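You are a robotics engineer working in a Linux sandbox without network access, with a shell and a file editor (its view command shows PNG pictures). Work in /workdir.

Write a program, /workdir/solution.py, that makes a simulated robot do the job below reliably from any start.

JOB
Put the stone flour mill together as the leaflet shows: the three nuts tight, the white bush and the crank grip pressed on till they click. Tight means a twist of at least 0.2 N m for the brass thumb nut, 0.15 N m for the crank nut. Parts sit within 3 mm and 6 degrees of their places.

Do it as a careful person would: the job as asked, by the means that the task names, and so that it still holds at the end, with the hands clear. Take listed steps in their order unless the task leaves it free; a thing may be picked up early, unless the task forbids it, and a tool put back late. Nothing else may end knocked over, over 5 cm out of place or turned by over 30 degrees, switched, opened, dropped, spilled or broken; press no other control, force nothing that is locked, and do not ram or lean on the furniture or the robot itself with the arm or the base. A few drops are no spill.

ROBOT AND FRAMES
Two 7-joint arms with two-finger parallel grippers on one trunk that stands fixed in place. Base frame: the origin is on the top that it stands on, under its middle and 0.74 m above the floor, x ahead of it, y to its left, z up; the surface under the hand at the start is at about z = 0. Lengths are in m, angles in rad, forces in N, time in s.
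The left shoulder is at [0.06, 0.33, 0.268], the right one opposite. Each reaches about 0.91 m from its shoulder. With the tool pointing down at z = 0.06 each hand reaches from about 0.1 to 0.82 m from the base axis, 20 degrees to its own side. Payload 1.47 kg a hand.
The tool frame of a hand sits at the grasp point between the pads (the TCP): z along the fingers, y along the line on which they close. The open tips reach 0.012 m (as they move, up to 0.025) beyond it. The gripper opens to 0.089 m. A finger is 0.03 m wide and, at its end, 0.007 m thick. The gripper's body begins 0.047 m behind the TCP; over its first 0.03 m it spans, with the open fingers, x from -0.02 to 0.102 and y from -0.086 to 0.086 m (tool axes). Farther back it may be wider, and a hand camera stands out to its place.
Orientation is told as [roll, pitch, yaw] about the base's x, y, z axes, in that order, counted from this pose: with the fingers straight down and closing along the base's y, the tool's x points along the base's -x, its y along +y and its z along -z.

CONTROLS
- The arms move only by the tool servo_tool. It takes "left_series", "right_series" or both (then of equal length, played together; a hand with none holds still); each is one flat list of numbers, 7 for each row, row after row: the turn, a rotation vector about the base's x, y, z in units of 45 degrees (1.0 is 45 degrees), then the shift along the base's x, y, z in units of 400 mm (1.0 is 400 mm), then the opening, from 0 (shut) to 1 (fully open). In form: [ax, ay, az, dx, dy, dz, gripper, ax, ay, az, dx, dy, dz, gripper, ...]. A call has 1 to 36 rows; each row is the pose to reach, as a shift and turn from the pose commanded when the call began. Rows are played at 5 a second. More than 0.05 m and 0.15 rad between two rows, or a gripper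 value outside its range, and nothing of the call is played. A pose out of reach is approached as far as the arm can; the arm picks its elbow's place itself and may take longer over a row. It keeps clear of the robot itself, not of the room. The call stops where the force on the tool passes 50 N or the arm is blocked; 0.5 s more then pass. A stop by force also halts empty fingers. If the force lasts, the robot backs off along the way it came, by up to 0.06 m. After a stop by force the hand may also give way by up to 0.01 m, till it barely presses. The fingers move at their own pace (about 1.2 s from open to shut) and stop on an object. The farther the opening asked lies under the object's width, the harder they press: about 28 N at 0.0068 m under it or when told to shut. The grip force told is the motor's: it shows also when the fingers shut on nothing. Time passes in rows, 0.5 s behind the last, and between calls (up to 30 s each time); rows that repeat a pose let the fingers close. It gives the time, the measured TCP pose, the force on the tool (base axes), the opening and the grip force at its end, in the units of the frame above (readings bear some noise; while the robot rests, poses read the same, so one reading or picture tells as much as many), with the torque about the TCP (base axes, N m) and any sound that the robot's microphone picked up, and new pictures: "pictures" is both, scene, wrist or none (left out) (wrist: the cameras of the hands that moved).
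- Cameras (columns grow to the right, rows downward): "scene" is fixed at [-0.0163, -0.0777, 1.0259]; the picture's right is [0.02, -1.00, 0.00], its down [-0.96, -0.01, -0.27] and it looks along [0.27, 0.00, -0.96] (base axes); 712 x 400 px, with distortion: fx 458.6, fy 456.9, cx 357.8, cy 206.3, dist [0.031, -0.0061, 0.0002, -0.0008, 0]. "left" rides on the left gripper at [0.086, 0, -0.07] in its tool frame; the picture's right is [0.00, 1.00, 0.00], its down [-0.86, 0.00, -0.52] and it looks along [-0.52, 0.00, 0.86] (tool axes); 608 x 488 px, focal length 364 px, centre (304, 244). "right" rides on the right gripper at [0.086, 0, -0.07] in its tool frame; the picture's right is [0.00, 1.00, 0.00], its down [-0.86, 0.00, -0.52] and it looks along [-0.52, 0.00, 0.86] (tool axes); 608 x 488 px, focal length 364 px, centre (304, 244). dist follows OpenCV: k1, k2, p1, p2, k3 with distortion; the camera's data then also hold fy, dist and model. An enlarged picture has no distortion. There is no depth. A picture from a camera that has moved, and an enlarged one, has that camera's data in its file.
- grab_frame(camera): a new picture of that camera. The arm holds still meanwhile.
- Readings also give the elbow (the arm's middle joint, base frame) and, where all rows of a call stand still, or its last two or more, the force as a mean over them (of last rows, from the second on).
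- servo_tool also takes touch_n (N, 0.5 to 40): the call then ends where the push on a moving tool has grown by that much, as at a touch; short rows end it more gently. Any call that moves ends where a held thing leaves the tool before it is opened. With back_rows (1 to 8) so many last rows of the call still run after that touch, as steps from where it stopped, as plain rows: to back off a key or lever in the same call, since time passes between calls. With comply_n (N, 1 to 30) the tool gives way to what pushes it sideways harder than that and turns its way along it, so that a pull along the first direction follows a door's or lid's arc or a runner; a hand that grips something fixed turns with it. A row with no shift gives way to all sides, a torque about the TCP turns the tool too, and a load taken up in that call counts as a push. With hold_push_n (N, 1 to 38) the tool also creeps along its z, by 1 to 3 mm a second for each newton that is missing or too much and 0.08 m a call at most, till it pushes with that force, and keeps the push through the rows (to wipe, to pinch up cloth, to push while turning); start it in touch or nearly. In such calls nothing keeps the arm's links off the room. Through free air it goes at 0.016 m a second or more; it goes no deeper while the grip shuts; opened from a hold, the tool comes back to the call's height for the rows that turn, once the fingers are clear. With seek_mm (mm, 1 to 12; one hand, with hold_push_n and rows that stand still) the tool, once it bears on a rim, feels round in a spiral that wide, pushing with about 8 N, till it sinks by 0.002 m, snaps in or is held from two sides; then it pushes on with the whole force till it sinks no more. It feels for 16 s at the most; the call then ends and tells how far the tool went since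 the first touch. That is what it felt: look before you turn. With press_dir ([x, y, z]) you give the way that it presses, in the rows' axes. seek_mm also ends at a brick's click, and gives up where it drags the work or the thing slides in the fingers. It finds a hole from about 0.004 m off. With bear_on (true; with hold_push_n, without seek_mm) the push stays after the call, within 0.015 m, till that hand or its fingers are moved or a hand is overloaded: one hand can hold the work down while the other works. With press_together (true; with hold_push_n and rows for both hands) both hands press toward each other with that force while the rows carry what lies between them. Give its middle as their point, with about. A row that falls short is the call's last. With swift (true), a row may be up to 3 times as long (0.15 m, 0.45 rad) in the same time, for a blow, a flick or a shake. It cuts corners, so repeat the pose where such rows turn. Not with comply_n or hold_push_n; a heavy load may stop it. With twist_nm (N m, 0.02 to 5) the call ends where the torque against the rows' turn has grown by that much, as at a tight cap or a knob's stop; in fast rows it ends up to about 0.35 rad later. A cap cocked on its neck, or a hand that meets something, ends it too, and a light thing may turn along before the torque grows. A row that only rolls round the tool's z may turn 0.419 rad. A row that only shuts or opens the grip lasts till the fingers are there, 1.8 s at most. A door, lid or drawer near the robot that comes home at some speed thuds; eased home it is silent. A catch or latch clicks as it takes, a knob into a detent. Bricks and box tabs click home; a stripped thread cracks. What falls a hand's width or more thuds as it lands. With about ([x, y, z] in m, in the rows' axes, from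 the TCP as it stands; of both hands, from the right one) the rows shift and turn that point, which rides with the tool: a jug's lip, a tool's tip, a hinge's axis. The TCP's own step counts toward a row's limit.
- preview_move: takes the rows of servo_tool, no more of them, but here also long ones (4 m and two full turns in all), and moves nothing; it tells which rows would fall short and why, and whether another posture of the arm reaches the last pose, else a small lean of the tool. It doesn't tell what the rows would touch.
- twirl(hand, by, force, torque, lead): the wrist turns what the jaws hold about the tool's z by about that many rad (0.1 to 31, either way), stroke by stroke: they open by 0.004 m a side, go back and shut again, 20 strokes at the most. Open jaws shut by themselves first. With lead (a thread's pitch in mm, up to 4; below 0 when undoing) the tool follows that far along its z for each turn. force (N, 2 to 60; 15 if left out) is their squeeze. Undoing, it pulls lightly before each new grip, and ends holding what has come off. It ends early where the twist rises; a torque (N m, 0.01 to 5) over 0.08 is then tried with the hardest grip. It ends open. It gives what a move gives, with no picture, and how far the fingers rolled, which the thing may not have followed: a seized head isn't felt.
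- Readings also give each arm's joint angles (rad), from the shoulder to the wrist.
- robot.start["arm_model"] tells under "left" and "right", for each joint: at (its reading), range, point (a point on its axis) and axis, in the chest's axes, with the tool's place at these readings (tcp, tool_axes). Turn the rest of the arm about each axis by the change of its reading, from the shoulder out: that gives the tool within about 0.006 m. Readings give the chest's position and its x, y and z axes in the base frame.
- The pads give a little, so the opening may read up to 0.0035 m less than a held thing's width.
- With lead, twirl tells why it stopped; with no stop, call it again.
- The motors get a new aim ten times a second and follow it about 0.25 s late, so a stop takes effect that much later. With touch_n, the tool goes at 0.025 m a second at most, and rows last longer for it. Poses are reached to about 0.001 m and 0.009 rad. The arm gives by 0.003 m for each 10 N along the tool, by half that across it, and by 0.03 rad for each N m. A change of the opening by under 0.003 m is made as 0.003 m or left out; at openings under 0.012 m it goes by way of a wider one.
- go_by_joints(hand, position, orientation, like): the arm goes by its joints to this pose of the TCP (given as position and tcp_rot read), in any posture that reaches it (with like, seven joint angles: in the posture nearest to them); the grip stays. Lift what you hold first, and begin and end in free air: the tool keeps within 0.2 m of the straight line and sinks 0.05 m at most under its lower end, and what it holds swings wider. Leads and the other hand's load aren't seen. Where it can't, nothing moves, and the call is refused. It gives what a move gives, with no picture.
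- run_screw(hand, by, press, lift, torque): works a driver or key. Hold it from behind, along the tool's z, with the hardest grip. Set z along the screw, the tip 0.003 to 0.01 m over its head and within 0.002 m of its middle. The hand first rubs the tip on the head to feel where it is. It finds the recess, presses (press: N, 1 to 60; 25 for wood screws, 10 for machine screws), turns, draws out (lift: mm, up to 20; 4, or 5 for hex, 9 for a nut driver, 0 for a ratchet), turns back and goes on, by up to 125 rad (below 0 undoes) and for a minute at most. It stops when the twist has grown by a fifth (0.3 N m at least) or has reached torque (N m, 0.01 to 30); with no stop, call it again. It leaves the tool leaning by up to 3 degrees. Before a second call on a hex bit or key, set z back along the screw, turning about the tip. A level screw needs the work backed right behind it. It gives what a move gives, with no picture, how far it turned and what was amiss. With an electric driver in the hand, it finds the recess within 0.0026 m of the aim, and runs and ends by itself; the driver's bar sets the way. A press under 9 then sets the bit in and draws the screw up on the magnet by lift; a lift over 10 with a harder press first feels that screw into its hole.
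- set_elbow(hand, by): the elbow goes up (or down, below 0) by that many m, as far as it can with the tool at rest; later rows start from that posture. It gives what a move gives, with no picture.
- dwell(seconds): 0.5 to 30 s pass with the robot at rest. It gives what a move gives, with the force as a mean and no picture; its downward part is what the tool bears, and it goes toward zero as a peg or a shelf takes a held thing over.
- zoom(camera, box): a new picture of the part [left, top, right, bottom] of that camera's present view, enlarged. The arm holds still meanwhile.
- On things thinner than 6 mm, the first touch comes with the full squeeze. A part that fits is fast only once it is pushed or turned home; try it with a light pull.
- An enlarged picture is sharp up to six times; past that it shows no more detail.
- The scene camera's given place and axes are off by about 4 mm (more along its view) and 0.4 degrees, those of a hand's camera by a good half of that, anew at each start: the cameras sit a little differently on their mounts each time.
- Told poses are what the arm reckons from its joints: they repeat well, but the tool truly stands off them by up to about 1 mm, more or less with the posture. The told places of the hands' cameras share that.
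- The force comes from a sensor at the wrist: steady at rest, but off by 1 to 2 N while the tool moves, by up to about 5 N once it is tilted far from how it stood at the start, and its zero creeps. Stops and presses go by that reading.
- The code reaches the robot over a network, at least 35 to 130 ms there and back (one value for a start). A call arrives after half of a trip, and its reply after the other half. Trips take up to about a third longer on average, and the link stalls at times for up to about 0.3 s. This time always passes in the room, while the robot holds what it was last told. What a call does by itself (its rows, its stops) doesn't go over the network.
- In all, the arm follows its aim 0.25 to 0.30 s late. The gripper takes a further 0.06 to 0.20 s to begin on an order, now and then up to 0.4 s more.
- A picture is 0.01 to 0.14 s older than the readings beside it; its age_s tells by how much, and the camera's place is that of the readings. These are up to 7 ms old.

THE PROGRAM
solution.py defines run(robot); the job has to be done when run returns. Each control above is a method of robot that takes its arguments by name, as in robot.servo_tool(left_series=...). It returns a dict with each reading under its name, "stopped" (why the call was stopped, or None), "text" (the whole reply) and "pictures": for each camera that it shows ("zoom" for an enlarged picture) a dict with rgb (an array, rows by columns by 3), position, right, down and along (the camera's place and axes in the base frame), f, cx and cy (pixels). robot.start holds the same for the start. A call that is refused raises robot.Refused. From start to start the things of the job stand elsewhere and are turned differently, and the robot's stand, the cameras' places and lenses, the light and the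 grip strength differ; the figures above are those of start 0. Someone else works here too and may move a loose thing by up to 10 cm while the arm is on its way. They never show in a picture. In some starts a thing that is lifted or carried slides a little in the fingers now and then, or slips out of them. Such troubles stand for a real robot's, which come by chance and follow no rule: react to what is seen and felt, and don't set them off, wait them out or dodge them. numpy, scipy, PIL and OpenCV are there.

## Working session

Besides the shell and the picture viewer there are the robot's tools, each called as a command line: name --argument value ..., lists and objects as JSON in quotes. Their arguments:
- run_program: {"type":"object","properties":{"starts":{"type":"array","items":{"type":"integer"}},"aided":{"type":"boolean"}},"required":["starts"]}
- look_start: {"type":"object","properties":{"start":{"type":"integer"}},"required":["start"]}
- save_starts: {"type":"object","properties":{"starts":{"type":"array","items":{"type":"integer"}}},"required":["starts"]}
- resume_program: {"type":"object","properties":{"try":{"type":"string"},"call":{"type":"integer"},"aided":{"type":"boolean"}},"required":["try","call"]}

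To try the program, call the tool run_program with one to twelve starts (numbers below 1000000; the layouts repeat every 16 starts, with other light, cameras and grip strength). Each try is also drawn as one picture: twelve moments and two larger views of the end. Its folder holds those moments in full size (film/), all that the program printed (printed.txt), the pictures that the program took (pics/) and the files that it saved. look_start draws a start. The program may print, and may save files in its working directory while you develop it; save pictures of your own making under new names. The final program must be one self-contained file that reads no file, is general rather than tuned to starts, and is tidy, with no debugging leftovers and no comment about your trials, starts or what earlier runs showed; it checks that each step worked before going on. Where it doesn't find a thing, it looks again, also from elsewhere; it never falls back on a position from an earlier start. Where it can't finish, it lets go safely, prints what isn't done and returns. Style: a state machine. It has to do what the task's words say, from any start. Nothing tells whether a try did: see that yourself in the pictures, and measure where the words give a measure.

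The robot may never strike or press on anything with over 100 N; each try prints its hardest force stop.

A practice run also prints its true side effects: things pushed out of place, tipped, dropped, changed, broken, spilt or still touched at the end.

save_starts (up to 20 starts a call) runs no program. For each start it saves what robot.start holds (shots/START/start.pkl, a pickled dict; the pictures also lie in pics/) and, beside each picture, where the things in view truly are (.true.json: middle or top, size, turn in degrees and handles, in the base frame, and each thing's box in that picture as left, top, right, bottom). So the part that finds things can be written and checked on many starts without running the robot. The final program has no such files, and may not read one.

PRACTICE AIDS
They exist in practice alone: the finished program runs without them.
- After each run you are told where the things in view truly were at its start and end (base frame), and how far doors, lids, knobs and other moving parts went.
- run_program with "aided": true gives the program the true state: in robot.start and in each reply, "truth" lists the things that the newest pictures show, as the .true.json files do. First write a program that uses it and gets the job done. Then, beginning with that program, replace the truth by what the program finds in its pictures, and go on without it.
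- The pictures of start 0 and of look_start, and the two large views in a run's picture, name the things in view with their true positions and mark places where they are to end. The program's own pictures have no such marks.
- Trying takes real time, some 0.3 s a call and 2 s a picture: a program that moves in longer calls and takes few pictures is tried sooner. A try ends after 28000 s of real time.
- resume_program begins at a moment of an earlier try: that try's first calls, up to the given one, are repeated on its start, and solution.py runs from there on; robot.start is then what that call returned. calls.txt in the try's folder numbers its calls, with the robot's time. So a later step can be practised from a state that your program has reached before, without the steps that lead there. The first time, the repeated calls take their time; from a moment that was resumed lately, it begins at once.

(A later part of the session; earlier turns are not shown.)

```bash
cd /workdir/work; cat src/a_geometry.py src/b_vision.py
```

```text
"""Assembles the stone flour mill as its leaflet shows.

The hand cameras survey the table, a wire model of each part is fitted to close
pictures before it is picked and again before it is fitted, and every fit is felt
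and looked at before the state machine goes on to the leaflet's next step.
"""
import functools
import math
from dataclasses import dataclass, field

import cv2
import numpy as np
from scipy.spatial.transform import Rotation

cv2.setNumThreads(1)
MM = 0.001
TURN = 2 * math.pi
UP = np.array([0.0, 0.0, 1.0])


# ---------------------------------------------------------------- geometry

def wrap(angle, period=TURN):
    """The angle brought into one period around zero."""
    return (angle + period / 2) % period - period / 2


def turned(vector):
    return Rotation.from_rotvec(vector).as_matrix()


def turn_of(matrix):
    return Rotation.from_matrix(matrix).as_rotvec()


def about_z(angle):
    c, s = math.cos(angle), math.sin(angle)
    return np.array([[c, -s, 0.0], [s, c, 0.0], [0.0, 0.0, 1.0]])


def unit(vectors):
    return vectors / np.maximum(np.linalg.norm(vectors, axis=-1, keepdims=True), 1e-12)


def cross(a, b):
    return np.array([a[1] * b[2] - a[2] * b[1], a[2] * b[0] - a[0] * b[2], a[0] * b[1] - a[1] * b[0]])


def angle_about(axis, a, b):
    """The turn about an axis that takes one direction across it to another."""
    return math.atan2(cross(a, b) @ axis, a @ b)


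def apart(a, b):
    """The distance between two points as seen from above."""
    return math.hypot(a[0] - b[0], a[1] - b[1])


class Pose:
    """A rigid placement; `a @ b` chains two, and calling one maps points."""

    def __init__(self, p=(0.0, 0.0, 0.0), R=None):
        self.p = np.array(p, float)
        self.R = np.eye(3) if R is None else np.array(R, float)

    def __matmul__(self, other):
        return Pose(self(other.p), self.R @ other.R)

    def __call__(self, points):
        return np.asarray(points) @ self.R.T + self.p

    @property
    def inverse(self):
        return Pose(-self.R.T @ self.p, self.R.T)

    @property
    def yaw(self):
        """The heading, taken from the y axis."""
        return math.atan2(-self.R[0, 1], self.R[1, 1])

    @property
    def lean(self):
        """The angle between the z axis and straight up."""
        return math.acos(np.clip(self.R[2, 2], -1, 1))

    def shifted(self, by):
        return Pose(self.p + by, self.R)

    def raised(self, by):
        return Pose(self.p + by * UP, self.R)

    def spun(self, angle, around=None):
        """Turned about the vertical through a point (its own origin if none is given)."""
        around = self.p if around is None else around
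        return Pose(around + about_z(angle) @ (self.p - around), about_z(angle) @ self.R)


def flat(x, y, z=0.0, yaw=0.0):
    return Pose((x, y, z), about_z(yaw))


# ---------------------------------------------------------------- solids (sizes in mm)

def arc(radius, start=0.0, end=360.0, at=(0.0, 0.0), count=None):
    count = count or max(3, round(abs(end - start) / 7.5) + 1)
    angles = np.radians(np.linspace(start, end, count))
    return np.column_stack([at[0] + radius * np.cos(angles), at[1] + radius * np.sin(angles)])


def hexagon(across_flats):
    return arc(across_flats / math.sqrt(3), 30, 390, count=7)


def rectangle(x0, x1, y0, y1, corner=0.0):
    if not corner:
        return np.array([(x1, y1), (x0, y1), (x0, y0), (x1, y0)], float)
    centres = [(x1 - corner, y1 - corner), (x0 + corner, y1 - corner),
               (x0 + corner, y0 + corner), (x1 - corner, y0 + corner)]
    return np.vstack([arc(corner, 90 * i, 90 * i + 90, c, 5) for i, c in enumerate(centres)])


def along(points, step, closed=True):
    """Evenly spaced points and directions on a polyline."""
    points = np.vstack([points, points[:1]]) if closed else np.asarray(points)
    legs = np.diff(points, axis=0)
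    ends = np.concatenate([[0.0], np.cumsum(np.linalg.norm(legs, axis=1))])
    count = max(1, round(ends[-1] / step))
    marks = (np.arange(count) + 0.5) * ends[-1] / count
    leg = np.clip(np.searchsorted(ends, marks) - 1, 0, len(legs) - 1)
    ways = unit(legs[leg])
    return points[leg] + ways * (marks - ends[leg])[:, None], ways


def level(loop, z):
    return np.column_stack([loop, np.full(len(loop), z)])


class Stencil:
    """Tells which points of a plane lie well within an outline that may have holes."""
    CELL = 0.15 * MM

    def __init__(self, loops):
        self.low = loops[0].min(0) - 3 * self.CELL
        size = np.ceil((loops[0].max(0) - self.low) / self.CELL).astype(int) + 4
        image = np.zeros(size[::-1], np.uint8)
        for i, loop in enumerate(loops):
            corners = np.round(((loop - self.low) / self.CELL - 0.5) * 16).astype(np.int32)
            cv2.fillPoly(image, [corners], int(i == 0), shift=4)
        self.image = cv2.erode(image, np.ones((3, 3), np.uint8)).astype(bool)

    def holds(self, a, b):
        rows, columns = self.image.shape
        i = np.clip((b - self.low[1]) / self.CELL, 0, rows - 1).astype(np.int32)
        j = np.clip((a - self.low[0]) / self.CELL, 0, columns - 1).astype(np.int32)
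        return self.image[i, j]


class Lathe:
    """A solid of revolution: a closed profile of (radius, height), anticlockwise."""

    def __init__(self, profile, at=(0.0, 0.0)):
        self.profile = np.array(profile, float) * MM
        self.at = np.array([at[0], at[1], 0.0]) * MM
        section = self.profile.copy()
        section[section[:, 0] == 0, 0] = -MM
        self.stencil = Stencil([section])
        radius = self.profile[:, 0].max()
        self.low = self.at + (-radius, -radius, self.profile[:, 1].min())
        self.high = self.at + (radius, radius, self.profile[:, 1].max())

    def holds(self, points):
        q = points - self.at
        return self.stencil.holds(np.hypot(q[..., 0], q[..., 1]), q[..., 2])

    def edges(self, eye, step):
        eye = eye - self.at
        bearing, distance = math.atan2(eye[1], eye[0]), math.hypot(eye[0], eye[1])
        for (r0, z0), (r1, z1) in zip(self.profile, np.roll(self.profile, -1, axis=0)):
            if r0 > 0:
                angles = np.linspace(0, TURN, max(12, round(TURN * r0 / step)), endpoint=False)
                c, s = np.cos(angles), np.sin(angles)
                yield self.at + level(np.column_stack([c, s]) * r0, z0), level(np.column_stack([-s, c]), 0.0)
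            if r0 > 0 and z1 - z0 > 2 * MM:
                grazing = (r0 + (r1 - r0) / (z1 - z0) * (eye[2] - z0)) / max(distance, 1e-9)
                for side in (-1, 1) if abs(grazing) < 1 else ():
                    angle = bearing + side * math.acos(grazing)
                    c, s = math.cos(angle), math.sin(angle)
                    yield along(self.at + [(r0 * c, r0 * s, z0), (r1 * c, r1 * s, z1)], step, False)


class Prism:
    """An outline with holes, drawn out between two heights."""

    def __init__(self, loops, z0, z1):
        self.loops = [np.array(loop, float) * MM for loop in loops]
        self.stencil = Stencil(self.loops)
        self.low = np.append(self.loops[0].min(0), z0 * MM)
        self.high = np.append(self.loops[0].max(0), z1 * MM)

    def holds(self, points):
        between = (points[..., 2] > self.low[2] + 0.1 * MM) & (points[..., 2] < self.high[2] - 0.1 * MM)
        return between & self.stencil.holds(points[..., 0], points[..., 1])

    def edges(self, eye, step):
        for loop in self.loops:
            yield along(level(loop, self.low[2]), step)
            yield along(level(loop, self.high[2]), step)
            if len(loop) <= 7:
                for x, y in loop[:6]:
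                    yield along(np.array([(x, y, self.low[2]), (x, y, self.high[2])]), step, False)


class Wire:
    """A line on a surface, with no body of its own."""

    def __init__(self, points, closed=True):
        self.points, self.closed = np.array(points, float) * MM, closed
        self.low, self.high = self.points.min(0), self.points.max(0)

    def holds(self, points):
        return np.zeros(points.shape[:-1], bool)

    def edges(self, eye, step):
        yield along(self.points, step, self.closed)


def block(x0, x1, y0, y1, z0, z1):
    return Prism([rectangle(x0, x1, y0, y1)], z0, z1)


def tube(inner, outer, z0, z1, bevel=0.0, at=(0.0, 0.0)):
    """A tube or rod whose top is bevelled on the outside."""
    top = [(outer, z1 - bevel), (outer - bevel, z1)] if bevel else [(outer, z1)]
    return Lathe([(inner, z0), (outer, z0), *top, (inner, z1)], at)


def hidden(points, eye, bodies):
    """Which points are out of an eye's sight behind bodies, each a (solids, pose) pair."""
    out = np.zeros(len(points), bool)
    for solids, pose in bodies:
        local = pose.inverse(points)
        ways = unit(pose.inverse(eye) - local)
        slope = 1 / np.where(np.abs(ways) < 1e-9, 1e-9, ways)
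        for solid in solids:
            a, b = (solid.low - local) * slope, (solid.high - local) * slope
            enter, leave = np.maximum(np.minimum(a, b).max(1), 0.3 * MM), np.maximum(a, b).min(1)
            i = np.flatnonzero((leave > enter) & ~out)
            if len(i):
                share = np.linspace(0, 1, 40) ** 1.4
                depth = enter[i, None] + (leave - enter)[i, None] * share
                out[i] = solid.holds(local[i, None] + depth[..., None] * ways[i, None]).any(1)
    return out


# ---------------------------------------------------------------- fitting models to pictures

class View:
    """A picture with its camera, and the bodies that ride in front of that camera."""

    def __init__(self, picture, pose, bodies=()):
        self.pose = pose
        self.rgb = np.ascontiguousarray(picture["rgb"], np.uint8)
        self.f = float(picture["f"])
        self.centre = np.array([picture["cx"], picture["cy"]], float) - 0.5
        self.size = np.array(self.rgb.shape[1::-1])
        self.bodies = list(bodies)

    def project(self, points):
        q = (np.asarray(points) - self.pose.p) @ self.pose.R
        return q[..., :2] * (self.f / np.maximum(q[..., 2:], 1e-3)) + self.centre

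    def rays(self, pixels):
        q = (np.asarray(pixels, float) - self.centre) / self.f
        return np.concatenate([q, np.ones_like(q[..., :1])], -1) @ self.pose.R.T

    def on_level(self, pixels, z):
        rays = self.rays(pixels)
        return self.pose.p + rays * ((z - self.pose.p[2]) / np.minimum(rays[..., 2:], -1e-6))

    def shows(self, pixels, margin=3):
        return np.all((pixels >= margin) & (pixels < self.size - 1 - margin), axis=-1)

    def grain(self, point):
        """The width of a pixel at a point."""
        return float((point - self.pose.p) @ self.pose.R[:, 2]) / self.f


def sampled(image, pixels):
    grid = np.asarray(pixels, np.float32)
    values = cv2.remap(image, grid.reshape(len(grid), -1, 2), None, cv2.INTER_LINEAR,
                       borderMode=cv2.BORDER_REPLICATE)
    return values.reshape(grid.shape[:-1] + image.shape[2:])


class Edges:
    """How sharply a picture changes across any line, with soft shading taken out."""

    def __init__(self, rgb, blur):
        tone = np.log(rgb.astype(np.float32) + 40)
        band = cv2.GaussianBlur(tone, (0, 0), blur) - cv2.GaussianBlur(tone, (0, 0), 3 * blur)
        self.gx, self.gy = (cv2.Sobel(band, -1, *d, scale=blur / 8) for d in ((1, 0), (0, 1)))
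        noise = float(np.median(np.linalg.norm(self.gx[::4, ::4], axis=-1)))
        self.faint = max(3.5 * noise, 0.008)

    def across(self, pixels, normals):
        change = sampled(self.gx, pixels) * normals[..., :1] + sampled(self.gy, pixels) * normals[..., 1:]
        return np.linalg.norm(change, axis=-1) / self.faint

    def fan(self, count):
        """The clearness (0 to 1) of edges at every pixel, for so many directions of the normal."""
        xx, yy, xy = (np.einsum("ijk,ijk->ij", a, b) / self.faint ** 2
                      for a, b in ((self.gx, self.gx), (self.gy, self.gy), (self.gx, self.gy)))
        layers = []
        for angle in np.arange(count) * math.pi / count:
            c, s = math.cos(angle), math.sin(angle)
            across = c * c * xx + s * s * yy + 2 * c * s * xy
            strength = np.sqrt(np.maximum(2 * across - xx - yy, 0))
            layers.append(strength / (strength + 2.0))
        return np.array(layers, np.float32)


@dataclass
class Freedom:
    """How far a pose may be off: shifts and turns along three axes, to search and to trust."""
    search: tuple
    spread: tuple
    turns: tuple = ((0.0, 0.0, 0.0),)
    axes: np.ndarray = field(default_factory=lambda: np.eye(3))


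@dataclass
class Fit:
    pose: Pose
    share: float
    count: int


def contour(solids, pose, view, step, bodies=()):
    """The model's edge points in sight: their places, pixels and normals in the picture."""
    pieces = [piece for solid in solids for piece in solid.edges(pose.inverse(view.pose.p), step)]
    points = pose(np.vstack([piece[0] for piece in pieces]))
    ways = np.vstack([piece[1] for piece in pieces]) @ pose.R.T
    pixels = view.project(points)
    runs = view.project(points + 0.1 * MM * ways) - pixels
    keep = view.shows(pixels) & (np.linalg.norm(runs, axis=1) > 0.02 * MM / view.grain(pose.p))
    keep[keep] = ~hidden(points[keep], view.pose.p, [(solids, pose), *bodies, *view.bodies])
    return points[keep], pixels[keep], unit(runs[keep])[:, ::-1] * (1, -1)


def flow(view, points, directions):
    """How the pixels of points move per metre along directions."""
    still = view.project(points)
    return np.stack([(view.project(points + 1e-5 * d) - still) / 1e-5 for d in directions], axis=-1)


def extent(solids):
    low, high = np.min([s.low for s in solids], 0), np.max([s.high for s in solids], 0)
    return (low + high) / 2, float(np.linalg.norm(high - low)) / 2


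def search_pose(solids, pose, view, freedom, bodies, cell):
    """The pose, out of a grid of shifts and the given turns, that the picture's edges bear out best."""
    middle, radius = extent(solids)
    shrink = min(1.0, view.grain(pose(middle)) / (0.7 * cell))
    size = np.maximum(np.round(view.size * shrink).astype(int), 8)
    fan = Edges(cv2.resize(view.rgb, tuple(size), interpolation=cv2.INTER_AREA), 1.0).fan(8)
    ranges = [np.arange(-round(r / cell), round(r / cell) + 1) * cell for r in freedom.search]
    shifts = np.stack(np.meshgrid(*ranges), -1).reshape(-1, 3)
    best = (-1.0, pose)
    for turn in freedom.turns:
        R = turned(freedom.axes @ turn) @ pose.R
        trial = Pose(pose(middle) - R @ middle, R)
        points, pixels, normals = contour(solids, trial, view, max(radius / 14, MM), bodies)
        if len(points) < 12:
            continue
        layer = np.round(np.arctan2(normals[:, 1], normals[:, 0]) * 8 / math.pi).astype(int) % 8
        moves = flow(view, points, freedom.axes.T)
        for chunk in np.array_split(shifts, len(shifts) // 800 + 1):
            at = ((pixels[..., None] + moves @ chunk.T + 0.5) * (size / view.size)[:, None]).astype(np.int32)
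            rows, columns = np.clip(at[:, 1], 0, size[1] - 1), np.clip(at[:, 0], 0, size[0] - 1)
            scores = fan[layer[:, None], rows, columns].mean(0)
            if scores.max() > best[0]:
                best = (scores.max(), trial.shifted(freedom.axes @ chunk[scores.argmax()]))
    return best[1]


def nearest_edges(edges, pixels, normals, reach):
    """For each point, the offset (pixels) to the likeliest edge across it, and that edge's clearness."""
    offsets = np.arange(-math.ceil(reach) - 1, math.ceil(reach) + 1.1, 0.5)
    strength = edges.across(pixels[:, None] + offsets[:, None] * normals[:, None], normals[:, None])
    before, here, after = strength[:, :-2], strength[:, 1:-1], strength[:, 2:]
    peaks = (here >= before) & (here > after)
    worth = peaks * here / (here + 2.0) * np.exp(-(offsets[1:-1] / reach) ** 2)
    i, j = np.arange(len(pixels)), worth.argmax(1)
    bend = np.minimum(before[i, j] - 2 * here[i, j] + after[i, j], -1e-6)
    fine = np.clip(0.5 * (before[i, j] - after[i, j]) / bend, -0.5, 0.5)
    return offsets[j + 1] + 0.5 * fine, peaks[i, j] * here[i, j] ** 2 / (here[i, j] ** 2 + 1)


def fit_model(solids, pose, views, freedom, bodies=(), pivot=None):
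    """Fits a model's edges to pictures, from a guess that may be off by the given freedom."""
    middle, radius = extent(solids)
    pivot = middle if pivot is None else pivot
    guess = pose
    if any(freedom.search) or len(freedom.turns) > 1:
        cell = max(0.5 * MM, view_grain(views, pose))
        pose = search_pose(solids, pose, views[0], freedom, bodies, cell)
    spread = np.maximum(np.array(freedom.spread, float), 1e-7)
    maps = [Edges(view.rgb, float(np.clip(0.1 * MM / view.grain(pose(middle)), 0.8, 1.4))) for view in views]
    share, count = 0.0, 0
    for reach in (0.8 * MM, 0.6 * MM, 0.4 * MM, 0.3 * MM, 0.25 * MM, 0.25 * MM):
        rows, misses, weights, hits = [], [], [], []
        for view, edges in zip(views, maps):
            points, pixels, normals = contour(solids, pose, view, max(radius / 35, 0.4 * MM), bodies)
            if len(points) < 12:
                continue
            grain = view.grain(pose(middle))
            span = max(reach / grain, 1.5)
            offsets, clearness = nearest_edges(edges, pixels, normals, span)
            levers = points - pose(pivot)
            motions = [*freedom.axes.T, *(np.cross(axis, levers) for axis in freedom.axes.T)]
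            rows.append(np.einsum("nk,nkj->nj", normals, flow(view, points, motions)))
            misses.append(offsets)
            scatter = max(0.5, 0.04 * MM / grain) * math.sqrt(max(len(points) / 40, 1))
            weights.append(clearness / (1 + (2.5 * offsets / span) ** 2) / scatter ** 2)
            hits.append((clearness > 0.5) & (np.abs(offsets) < 0.7 * span))
        if not rows:
            return Fit(guess, 0.0, 0)
        J, miss, weight, hit = map(np.concatenate, (rows, misses, weights, hits))
        off = np.concatenate([pose(pivot) - guess(pivot), turn_of(pose.R @ guess.R.T)])
        off = (off.reshape(2, 3) @ freedom.axes).ravel()
        step = np.linalg.solve(J.T @ (J * weight[:, None]) + np.diag(spread ** -2),
                               J.T @ (weight * miss) - off / spread ** 2)
        R = turned(freedom.axes @ step[3:]) @ pose.R
        pose = Pose(pose(pivot) + freedom.axes @ step[:3] - R @ pivot, R)
        share, count = float(hit.mean()), len(hit)
    return Fit(pose, share, count)


def view_grain(views, pose):
    return views[0].grain(pose.p)
```

```bash
cd /workdir/work; cat src/c_parts.py src/d_arm.py
```

```text
# ---------------------------------------------------------------- the kit (sizes in mm)

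@dataclass(eq=False)
class Kind:
    """A sort of part: its shape upright on its foot, and how it is held."""
    name: str
    solids: list
    width: float
    tips: float
    period: float = 0.0
    hold: tuple = (0.0, 0.0)
    sides: tuple = ()

    def __post_init__(self):
        self.low = np.min([solid.low for solid in self.solids], axis=0)
        self.high = np.max([solid.high for solid in self.solids], axis=0)
        self.height = self.high[2]
        self.corners = np.array(np.meshgrid(*zip(self.low, self.high))).reshape(3, -1).T


def ring(outer, height, bevel, inner, lead_in):
    return Lathe([(inner, 0), (outer, 0), (outer, height - bevel), (outer - bevel, height),
                  (inner + lead_in, height), (inner, height - lead_in)])


def knob(radius, height):
    return Lathe([(0, 0), (7, 0), (7, 5), (radius, 5), (radius, height - 0.9), (radius - 0.9, height), (0, height)])


def base_solids():
    return [Prism([rectangle(-72, 72, -45, 45, 8)], 0, 46), Prism([rectangle(-71, 71, -44, 44, 7)], 46, 47),
            tube(0, 26.1, 47, 51, 1.2), tube(0, 3.9, 51, 81.5, 1.2),
            *(tube(0, 2.95, 47, 119.3, 1.0, (x, 0)) for x in (-54, 54)),
            Wire([(-29.8, -45.02, 3), (29.8, -45.02, 3), (29.8, -45.02, 39), (-29.8, -45.02, 39)])]


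def drawer_solids():
    """The origin lies where the front plate meets the box."""
    return [Prism([rectangle(-27.3, 27.3, 0, 77.2), rectangle(-24.2, 24.2, 0.01, 74.1)], 0, 27.3),
            block(-24.2, 24.2, 0, 74.1, 0, 3.2), block(-33.6, 33.6, -5.8, 0, 0, 32.6),
            Prism([rectangle(-5.8, 5.8, -27.7, -5.8, 2)], 6, 25.3)]


def runner_solids():
    return [Lathe([(10.5, 0), (23.7, 0), (23.7, 19), (22.7, 20), (10.5, 20)]),
            Prism([arc(10.45), hexagon(12.3)], 10, 20), tube(4.2, 10.45, 0, 10),
            *(Wire(level(arc(2.9, at=at), 20)) for at in arc(14.4, 0, 300, count=6))]


def bridge_solids():
    half = np.vstack([[(38, -10.9), (65.2, -12.5), (65.2, 12.5), (38, 10.9)], arc(29.8, 21.5, 158.5, count=24)])
    return [Prism([np.vstack([half, -half]), arc(16.5), arc(3.8, at=(54, 0)), arc(3.8, at=(-54, 0))], 0, 7.5)]


def crank_solids():
    outline = np.vstack([arc(11.9, 34.3, 325.7, count=40), arc(9, -132, 132, (72, 0), 34)])
    return [Prism([outline, hexagon(10.5)], 0, 7.7), tube(0, 3, 7.7, 25.3, 0.9, (72, 0))]


def shaft_solids():
    return [Prism([hexagon(11.5)], 1, 10), tube(0, 7, 10, 93.1), Prism([hexagon(10)], 93.1, 99.2),
            Prism([hexagon(8.4)], 100.5, 100.7), tube(0, 3, 100.7, 114.7, 1.0)]


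SIXTH = TURN / 6
BASE = Kind("base", base_solids(), 7.5, 55, TURN)
CORK = Kind("cork pad", [ring(23.7, 8, 0.5, 4.25, 1)], 47.4, 1.5)
DRAWER = Kind("drawer", drawer_solids(), 11.6, 7, TURN, (0, -23), (TURN / 4,))
SPRING = Kind("spring", [tube(4.9, 6.5, 1, 15.7)], 13, 3)
BED = Kind("bed stone", [ring(23.7, 16, 0.9, 7.9, 1)], 47.4, 3)
RUNNER = Kind("runner stone", runner_solids(), 47.4, 4, SIXTH)
PILLAR = Kind("pillar", [ring(8.75, 53, 0.5, 3.5, 0.7)], 17.5, 30)
CASING = Kind("casing", [ring(29.7, 53, 0.7, 26.7, 0.7)], 59.4, 30)
BRIDGE = Kind("bridge", bridge_solids(), 59.5, 1.3, TURN / 2, sides=(0.0, TURN / 2))
NUT = Kind("brass nut", [knob(12.35, 17)], 24.7, 6)
HOPPER = Kind("hopper", [Lathe([(12.5, 0), (15.5, 0), (15.5, 5), (18, 5), (29.6, 36), (29.6, 56), (27.6, 56),
                                (26.6, 55), (26.6, 36), (12.5, 5)])], 59.2, 37)
SHAFT = Kind("shaft", shaft_solids(), 14, 77, SIXTH)
LID = Kind("lid", [Lathe([(9.4, 0), (26, 0), (26, 6), (29.7, 6), (29.7, 13.1), (28.9, 13.9), (10.3, 13.9),
                          (9.4, 13)])], 59.4, 7)
BUSH = Kind("bush", [Lathe([(7.3, 0), (9, 0), (9, 7.5), (13.25, 7.5), (13.25, 15), (12.3, 15.9), (7.3, 15.9)])],
            26.5, 9)
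CRANK = Kind("crank", crank_solids(), 13.4, 1.3, TURN, (29, 0), (0.0, TURN / 2))
WASHER = Kind("washer", [ring(10.55, 4.8, 0.4, 3.45, 0.6)], 21.1, 0.9)
CRANK_NUT = Kind("crank nut", [knob(13.3, 17.2)], 26.6, 6)
GRIP = Kind("crank grip", [Lathe([(3.2, 0), (8.6, 0), (11, 2.5), (11, 20.8), (12.4, 30), (11.2, 36.3), (7.3, 39.5),
                                  (0, 39.5), (0, 20), (3.2, 20)])], 24.6, 20)


@dataclass(eq=False)
class Step:
    """One part's fitting: its seat in the base's frame, the height at which it begins to engage,
    the part it first slips over, the part it ends on, and the way it is made fast."""
    kind: Kind
    at: tuple
    entry: float
    over: Kind = BASE
    onto: Kind = BASE
    way: str = "set"
    twist: float = 0.0

    @property
    def seat(self):
        return Pose(np.array(self.at) * MM)


LEAFLET = [
    Step(CORK, (0, 0, 51), 81),
    Step(DRAWER, (0, -45, 5), 5, way="slide"),
    Step(SPRING, (0, 0, 59), 81),
    Step(BED, (0, 0, 59), 81),
    Step(RUNNER, (0, 0, 75.5), 81),
    Step(PILLAR, (54, 0, 47), 119),
    Step(PILLAR, (-54, 0, 47), 119),
    Step(CASING, (0, 0, 47), 95.5),
    Step(BRIDGE, (0, 0, 100), 119),
    Step(NUT, (54, 0, 107.7), 119, way="screw", twist=0.2),
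    Step(NUT, (-54, 0, 107.7), 119, way="screw", twist=0.2),
    Step(HOPPER, (0, 0, 102.3), 107.5, BRIDGE, BRIDGE),
    Step(SHAFT, (0, 0, 83.4), 95.5, RUNNER, RUNNER),
    Step(LID, (0, 0, 152.3), 198, SHAFT, HOPPER),
    Step(BUSH, (0, 0, 158.3), 198, SHAFT, LID, "press"),
    Step(CRANK, (0, 0, 176.3), 198, SHAFT, SHAFT),
    Step(WASHER, (0, 0, 184.2), 198, SHAFT, SHAFT),
    Step(CRANK_NUT, (0, 0, 189), 198, SHAFT, SHAFT, "screw", 0.15),
    Step(GRIP, (72, 0, 184.2), 202, CRANK, CRANK, "press"),
]


# ---------------------------------------------------------------- the arms

OPEN = 0.0888
DOWN = np.diag([-1.0, 1.0, -1.0])
MOUNT = Pose((0.0855, 0.0, -0.0695), turned((0.0, -0.5436, 0.0)) @ about_z(math.pi / 2))
SIDES = ("left", "right")
UPPER_ARM, FOREARM, ELBOW_SET, WRIST, WRIST_OFFSET = 0.2977, 0.3512, 0.2225, 0.247, 0.076


class Trouble(Exception):
    """A step did not go as it should; the state machine decides what comes next."""


def hand_pose(p, yaw, pitch=0.0):
    """A tool pose with the fingers down, pitched about the line on which they close."""
    return Pose(p, about_z(yaw) @ turned((0.0, pitch, 0.0)) @ DOWN)


def tip_length(opening):
    """How far the finger tips reach beyond the TCP."""
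    return math.sqrt(0.055 ** 2 - (0.035465 - (OPEN - opening) / 2) ** 2) - 0.030


def line(start, goal, step=0.04, turn=0.13):
    """Rows from one pose straight to another."""
    swing = turn_of(goal.R @ start.R.T)
    count = max(1, math.ceil(np.linalg.norm(goal.p - start.p) / step), math.ceil(np.linalg.norm(swing) / turn))
    return [Pose(start.p + (goal.p - start.p) * share, turned(swing * share) @ start.R)
            for share in np.arange(1, count + 1) / count]


def fingers(opening):
    """The two fingers as solids in the tool's frame."""
    half, tip = opening / 2 / MM, tip_length(opening) / MM
    return [block(-15, 15, *sorted((side * half, side * (half + thick))), tip - high, tip - low)
            for side in (-1, 1) for thick, low, high in ((7, 0, 11), (14, 11, 62))]


def finger_lines(opening):
    """The straight edges of the fingers that their own camera sees."""
    half, tip = opening / 2 / MM, tip_length(opening) / MM - 1.25
    lines = []
    for s in (-1, 1):
        lines += [[(-10, s * half, tip), (10, s * half, tip)],
                  [(-14, s * half, tip - 5), (-14, s * half, tip - 32)],
                  [(15, s * (half + 6.95), tip - 5), (15, s * (half + 6.95), tip - 16)]]
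    return [Wire(points, closed=False) for points in lines]


class Arm:
    """One arm: its latest readings, the pose it was last told, and its camera."""

    def __init__(self, robot, side):
        self.robot, self.side = robot, side
        self.sign = 1 if side == "left" else -1
        self.model = {name: np.array(value, float) for name, value in robot.start["arm_model"][side].items()}
        self.chest = np.array(robot.start["chest position"], float)
        self.shoulder = self.chest + self.model["point"][0]
        self.mount, self.lens = MOUNT, robot.start["pictures"][side]
        self.opening = OPEN
        self.note(robot.start)
        self.aim = self.tool

    def note(self, reply):
        def reading(name):
            return np.array(reply[f"{self.side}_{name}"], float)

        self.tool = Pose(reading("position"), Rotation.from_euler("xyz", reading("tcp_rot")).as_matrix() @ DOWN)
        self.force, self.moment = reading("wrist_force"), reading("moment")
        self.joints = reading("joint angles")
        self.width = float(reading("gripper_width"))
        self.reply = reply
        return reply

    # -- posture

    def posture(self, pose):
        """The joint angles that reach a pose with the elbow straight up, and the spare reach."""
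        hub, z = pose((0.0, 0.0, -WRIST)) - self.shoulder, pose.R[:, 2]
        forearm = unit(hub * (1, 1, 0))
        for _ in range(6):
            offset = unit(forearm - (forearm @ z) * z)
            x, y, up = hub - WRIST_OFFSET * offset
            bearing, out = math.atan2(y, x), math.hypot(x, y)
            span = math.hypot(out, up)
            bend = (UPPER_ARM ** 2 + span ** 2 - FOREARM ** 2) / (2 * UPPER_ARM * span)
            upper = math.atan2(up, out) + math.acos(min(max(bend, -1), 1))
            fore = math.atan2(up - UPPER_ARM * math.sin(upper), out - UPPER_ARM * math.cos(upper)) - ELBOW_SET
            forearm = np.array([math.cos(fore) * math.cos(bearing), math.cos(fore) * math.sin(bearing), math.sin(fore)])
        across = np.array([-math.sin(bearing), math.cos(bearing), 0.0])
        roll = angle_about(forearm, across, cross(forearm, z))
        wind = angle_about(z, offset, pose.R[:, 0])
        joints = np.array([-self.sign * bearing, 1.392 - upper, 0.0, 0.1815 + upper - fore, -self.sign * roll,
                           math.acos(min(max(forearm @ z, -1), 1)), -self.sign * wind])
        return joints, UPPER_ARM + FOREARM - 5 * MM - span

    def frames(self, joints):
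        """The tool's pose at these joint angles, and points along the arm from the shoulder to the wrist."""
        pose, points = Pose(self.chest), []
        for point, R in zip(self.model["point"], turned(self.model["axis"] * (joints - self.model["at"])[:, None])):
            points.append(pose(point))
            pose = pose @ Pose(point - R @ point, R)
        links = np.vstack([np.linspace(points[a], points[b], 6)[1:] for a, b in ((1, 3), (3, 4))])
        return pose @ Pose(self.model["tcp"], self.model["tool_axes"].T), links

    def swing(self, start, goal):
        """What the arm passes through when its joints turn evenly from one posture to another."""
        count = 3 + int(np.abs(goal - start) @ (20, 15, 10, 15, 8, 8, 3))
        return [self.frames(joints) for joints in np.linspace(start, goal, count)]

    # -- motion

    def series(self, rows):
        values = []
        for pose in rows:
            values += [*turn_of(pose.R @ self.aim.R.T) / (math.pi / 4), *(pose.p - self.aim.p) / 0.4,
                       min(max(self.opening / OPEN, 0.0), 1.0)]
        return [float(value) for value in values]

    def portion(self, rows):
        """How many of the rows one call can take."""
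        for count, pose in enumerate(rows[:36]):
            if np.linalg.norm(turn_of(pose.R @ self.aim.R.T)) > 2.9:
                return count
        return min(len(rows), 36)

    def arrived(self, reply, goal):
        """Takes in a reply and tells whether the tool got to where it was sent."""
        self.note(reply)
        off, twist = self.tool.p - goal.p, turn_of(self.tool.R @ goal.R.T)
        there = not reply["stopped"] and np.linalg.norm(off) < 4 * MM and np.linalg.norm(twist) < 0.04
        self.aim = Pose(goal.p + 0.15 * off, turned(0.15 * twist) @ goal.R) if there else self.tool
        return there

    def play(self, rows, look=False, **options):
        """Plays rows and tells whether all of them were reached."""
        while True:
            count = self.portion(rows)
            now, rows = rows[:count], rows[count:]
            reply = self.robot.servo_tool(**{f"{self.side}_series": self.series(now)}, **options,
                                          pictures="wrist" if look and not rows else "none")
            if not self.arrived(reply, now[-1]):
                return False
            if not rows:
                return True

    def move(self, goal, step=0.04, turn=0.13, **options):
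        return self.play(line(self.aim, goal, step, turn), **options)

    def set_opening(self, opening, **options):
        self.opening = opening
        self.play([self.aim], **options)

    def swing_to(self, goal):
        """Goes by the joints to a pose, in the plain elbow-up posture."""
        like = self.posture(goal)[0].tolist()
        orientation = Rotation.from_matrix(goal.R @ DOWN).as_euler("xyz")
        try:
            reply = self.robot.go_by_joints(hand=self.side, position=goal.p.tolist(),
                                            orientation=orientation.tolist(), like=like)
        except self.robot.Refused:
            return False
        return self.arrived(reply, goal)

    # -- the camera

    def view_of(self, picture):
        return View(picture, self.tool @ self.mount, [(fingers(self.width), self.tool)])

    def picture(self):
        """The picture that came with the last move, or else a new one."""
        if self.side not in self.reply["pictures"]:
            self.reply["pictures"].update(self.robot.grab_frame(camera=self.side)["pictures"])
        return self.reply["pictures"][self.side]

    def view(self):
        return self.view_of(self.picture())

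    def close_view(self, points, margin=4 * MM):
        """An enlarged picture that takes in the given points."""
        whole = self.view_of(self.lens)
        size = whole.size.astype(float)
        pixels = np.clip(whole.project(points), 0, size)
        span = np.ptp(pixels, axis=0) + 2 * margin / whole.grain(np.mean(points, axis=0))
        half = size / 2 * np.clip((span / size).max(), 1 / 6, 1.0)
        middle = np.clip((pixels.min(0) + pixels.max(0)) / 2, half, size - half)
        box = [int(round(value)) for value in (*(middle - half), *(middle + half))]
        return self.view_of(self.robot.zoom(camera=self.side, box=box)["pictures"]["zoom"])


def camera_mount(pictures):
    """How a camera sits on its hand, from where its pictures show the open fingers."""
    freedom = Freedom((8 * MM,) * 3, (5 * MM,) * 3 + (0.003,) * 3)
    mounts = [fit_model(finger_lines(OPEN), Pose(), [View(picture, MOUNT)], freedom, pivot=MOUNT.p).pose.inverse
              for picture in pictures]
    shift = np.median([mount.p for mount in mounts], axis=0)
    return min(mounts, key=lambda mount: np.linalg.norm(mount.p - shift)) @ MOUNT
```

```bash
cd /workdir/work; cat src/e_room.py src/f_room.py; cat build.py devlog.py
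```

```text
# ---------------------------------------------------------------- room to move

def surface(x0, x1, y0, y1, z0, z1, gap):
    """Points on the faces of a box that is given in mm."""
    axes = [np.linspace(a, b, max(2, math.ceil((b - a) / gap) + 1)) for a, b in ((x0, x1), (y0, y1), (z0, z1))]
    points = np.array(np.meshgrid(*axes)).reshape(3, -1).T
    return points[((points == (x0, y0, z0)) | (points == (x1, y1, z1))).any(axis=1)] * MM


@functools.lru_cache(maxsize=None)
def hand_points(opening):
    """Points all over the gripper, its camera and the wrist, for an opening in whole mm."""
    half, tip = opening / 2, tip_length(opening * MM) / MM
    knuckle = min(86, half + 50)
    boxes = [(-19, 19, -half - 25, half + 25, -70, tip - 58, 12), (-27, 27, -50, 50, -100, -47, 12),
             (-19, 19, -knuckle, knuckle, -100, -min(35 + 0.3 * opening, 58), 12),
             (-38, 38, -50, 50, -160, -100, 22), (27, 103, -17, 17, -100, -62, 12),
             (-56, -35, -25, 25, -118, -78, 14), (-46, 46, -46, 46, -300, -160, 36)]
    for side in (-1, 1):
        boxes += [(-15, 15, *sorted((side * half, side * (half + 7.5))), tip - 11, tip, 8),
                  (-15, 15, *sorted((side * half, side * (half + 14))), tip - 58, tip - 11, 10)]
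    return np.vstack([surface(*box) for box in boxes])


@functools.lru_cache(maxsize=None)
def part_points(kind):
    points = []
    for solid in kind.solids:
        if isinstance(solid, Lathe):
            points += [solid.at + level(arc(r, count=17), z) for r, z in solid.profile]
        elif isinstance(solid, Prism):
            points += [along(level(solid.loops[0], z), 6 * MM)[0] for z in (solid.low[2], solid.high[2])]
    return np.vstack(points)


def column(x, y, top, radius=0.0, half=None, yaw=0.0):
    """An upright obstacle: a round one, or an oblong one of these half sizes."""
    return (x, y, math.cos(yaw), math.sin(yaw), *(half or (0.0, 0.0)), radius, top)


def columns_of(solids, pose):
    for solid in solids:
        middle, half = pose((solid.low + solid.high) / 2), (solid.high - solid.low) / 2
        top = middle[2] + np.abs(pose.R[2]) @ half
        if isinstance(solid, Lathe) and abs(pose.R[2, 2]) > 0.95:
            yield column(*middle[:2], top, half[0])
        elif not isinstance(solid, Wire):
            level_axis = np.abs(pose.R[2]).argmin()
            yaw = math.atan2(pose.R[1, level_axis], pose.R[0, level_axis])
            yield column(*middle[:2], top, half=tuple((np.abs(about_z(-yaw) @ pose.R) @ half)[:2]), yaw=yaw)


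def gaps(points, columns):
    """For each point and column, how far the point is beside it and how far above it."""
    x, y, c, s, a, b, radius, top = np.asarray(columns, np.float32).T
    points = np.asarray(points, np.float32)
    dx, dy = points[:, :1] - x, points[:, 1:2] - y
    u, v = np.abs(c * dx + s * dy) - a, np.abs(c * dy - s * dx) - b
    beside = np.hypot(np.maximum(u, 0), np.maximum(v, 0)) + np.minimum(np.maximum(u, v), 0) - radius
    return beside, points[:, 2:] - top


def clearance(points, columns, enough=0.05):
    """How near the points come to any column; below zero they are within one."""
    low, high = points.min(axis=0), points.max(axis=0)
    beside, above = gaps([(*(low + high)[:2] / 2, low[2])], columns)
    near = (beside[0] < apart(low, high) / 2 + enough) & (above[0] < enough)
    if not near.any():
        return enough
    columns = np.asarray(columns)[near]
    beside, above = gaps(points[points[:, 2] < columns[:, 7].max() + enough], columns)
    gap = np.hypot(np.maximum(beside, 0), np.maximum(above, 0)) + np.minimum(np.maximum(beside, above), 0)
    return min(float(gap.min()), enough)


def robot_columns(arms):
    trunk = [column(0, 0, 0.05, 0.058), column(-0.022, 0, 0.118, half=(0.1, 0.03)), column(-0.03, 0, 1.0, 0.045)]
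    return trunk + [column(*arm.shoulder[:2], 0.34, 0.066) for arm in arms]


@dataclass(eq=False)
class Thing:
    """A part on the table or, with its step, on the mill."""
    kind: Kind
    pose: Pose
    step: Step = None


class Room:
    """What is known to stand within the arms' reach."""

    def __init__(self, arms):
        self.fixed = robot_columns(arms)
        self.things = []

    @property
    def base(self):
        return next(thing for thing in self.things if thing.kind is BASE)

    @property
    def mill(self):
        return [thing for thing in self.things if thing.step or thing.kind is BASE]

    def fitted(self, kind):
        return next(thing for thing in self.mill if thing.kind is kind)

    def move_mill(self, pose):
        change = pose @ self.base.pose.inverse
        for thing in self.mill:
            thing.pose = change @ thing.pose

    def add_board(self, a, b):
        """A leaflet that leans back from its foot line, as a flight of columns."""
        middle, way = (a + b) / 2, unit(b - a)
        back = np.cross(way, UP) * np.sign(np.cross(way, UP) @ middle)
        for depth in np.arange(0.005, 0.16, 0.01):
            self.fixed.append(column(*(middle + depth * back)[:2], min((depth + 0.005) * 1.82, 0.27),
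                                     half=(apart(a, b) / 2, 0.005), yaw=math.atan2(way[1], way[0])))

    def columns(self, *without):
        return np.array(self.fixed + [c for thing in self.things if thing not in without
                                      for c in columns_of(thing.kind.solids, thing.pose)])

    def bodies(self, around, *without):
        return [(thing.kind.solids, thing.pose) for thing in self.things
                if thing not in without and apart(thing.pose.p, around) < 0.2]
#!/usr/bin/env python3
"""build.py [extra files...] -> /workdir/solution.py"""
import sys, glob, os
here = os.path.dirname(os.path.abspath(__file__))
text = ''.join(open(f).read() for f in sorted(glob.glob(here + '/src/*.py')))
for f in sys.argv[1:]:
    text += '\n\n' + open(os.path.join(here, f)).read()
open('/workdir/solution.py', 'w').write(text)
print(len(text.splitlines()), 'lines')
# ---- development harness: overlays, call counting, checkpoints
import os, glob, pickle, time, sys
np.set_printoptions(precision=2, suppress=True, linewidth=200)
os.makedirs('fits', exist_ok=True); os.makedirs('states', exist_ok=True)
_dev = dict(n=0, calls=0, t=0.0, key=None)
def snap(view, tag, solids=None, pose=None, bodies=(), guess=None):
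    im = view.rgb[:, :, ::-1].copy()
    if solids is not None:
        step = max(0.7e-3, 4 * view.grain(pose.p))
        for u, v in contour(solids, pose, view, step, bodies)[1]:
            im[int(round(v)), int(round(u))] = im[int(round(v)), int(round(u)) - 1] = (0, 0, 255)
    _dev['n'] += 1
    name = '%03d_%s' % (_dev['n'], tag.replace(' ', '_'))
    cv2.putText(im, name, (4, 18), 0, 0.6, (0, 255, 255), 2)
    cv2.imwrite('fits/%s.jpg' % name, im, [cv2.IMWRITE_JPEG_QUALITY, 93])
_fit_model = fit_model
def fit_model(solids, pose, views, freedom, bodies=(), pivot=None):
    fit = _fit_model(solids, pose, views, freedom, bodies, pivot)
    kinds = [k for k in globals().values() if isinstance(k, Kind) and any(s in k.solids for s in solids)]
    if kinds and _dev.get('snaps', True):
        snap(views[0], kinds[0].name, solids, fit.pose, bodies)
    return fit
class Counted:
    def __init__(self, robot):
        self._robot, self.start, self.Refused = robot, robot.start, robot.Refused
    def __getattr__(self, name):
        def call(**kw):
            _dev['calls'] += 1
            try:
                reply = getattr(self._robot, name)(**kw)
            except self.Refused as e:
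                _dev['calls'] -= 1
                print('REFUSED', name, np.array(kw.get('position', 0)), str(e)[:300]); raise
            odd = {k: v for k, v in reply.items() if k not in ('text', 'pictures', 'stopped', 't', 'chest position', 'chest axes') and 'joints allow' not in k and 'times; it has' not in k and 'mean force' not in k and 'touch' not in k and 'as much as was asked' not in str(v)
                   and k.split('_', 1)[-1] not in ('position', 'tcp_rot', 'wrist_force', 'moment', 'gripper_width', 'gripper_force', 'joint angles', 'elbow')}
            if odd and name not in ('zoom', 'preview_move', 'grab_frame'): print('    !! call', _dev['calls'], name, str(odd)[:330])
            if 't' in reply and 'left_position' in reply:
                _dev['t'], _dev['key'] = reply['t'], _key(reply)
            return reply
        return call
def _key(reply):
    return '%.2f_%.3f' % (reply['t'], sum(reply['left_joint angles']) + 2 * sum(reply['right_joint angles']))
class _Saver(pickle.Pickler):
    def persistent_id(self, obj):
        if isinstance(obj, Counted): return 'robot'
        if isinstance(obj, Step) and obj in LEAFLET: return 'step:%d' % LEAFLET.index(obj)
        if isinstance(obj, Kind) or (isinstance(obj, type) and obj.__module__ == Pose.__module__):
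            for name, value in globals().items():
                if value is obj: return 'global:' + name
class _Loader(pickle.Unpickler):
    def persistent_load(self, key):
        if key == 'robot': return self.robot
        return LEAFLET[int(key[5:])] if key.startswith('step:') else globals()[key[7:]]
def checkpoint(job, tag=''):
    if _dev['key']:
        with open('states/%s.pkl' % _dev['key'], 'wb') as f: _Saver(f).dump((job, _dev['calls'], _dev['n']))
        print('[call %d t %.0f] %s' % (_dev['calls'], _dev['t'], tag))
def restored(robot):
    if robot.start.get('t', 0) > 0:
        paths = sorted(glob.glob('/workdir/runs/*/states/*.pkl'), reverse=True)
        here = np.array(_key(robot.start).split('_'), float)
        path = min(paths, key=lambda p: round(np.abs(np.array(os.path.basename(p)[:-4].split('_'), float) - here) @ (1, 20), 1))
        print('here', here)
        with open(path, 'rb') as f:
            loader = _Loader(f); loader.robot = robot
            job, _dev['calls'], _dev['n'] = loader.load()
        print('restored', path)
        return job
```

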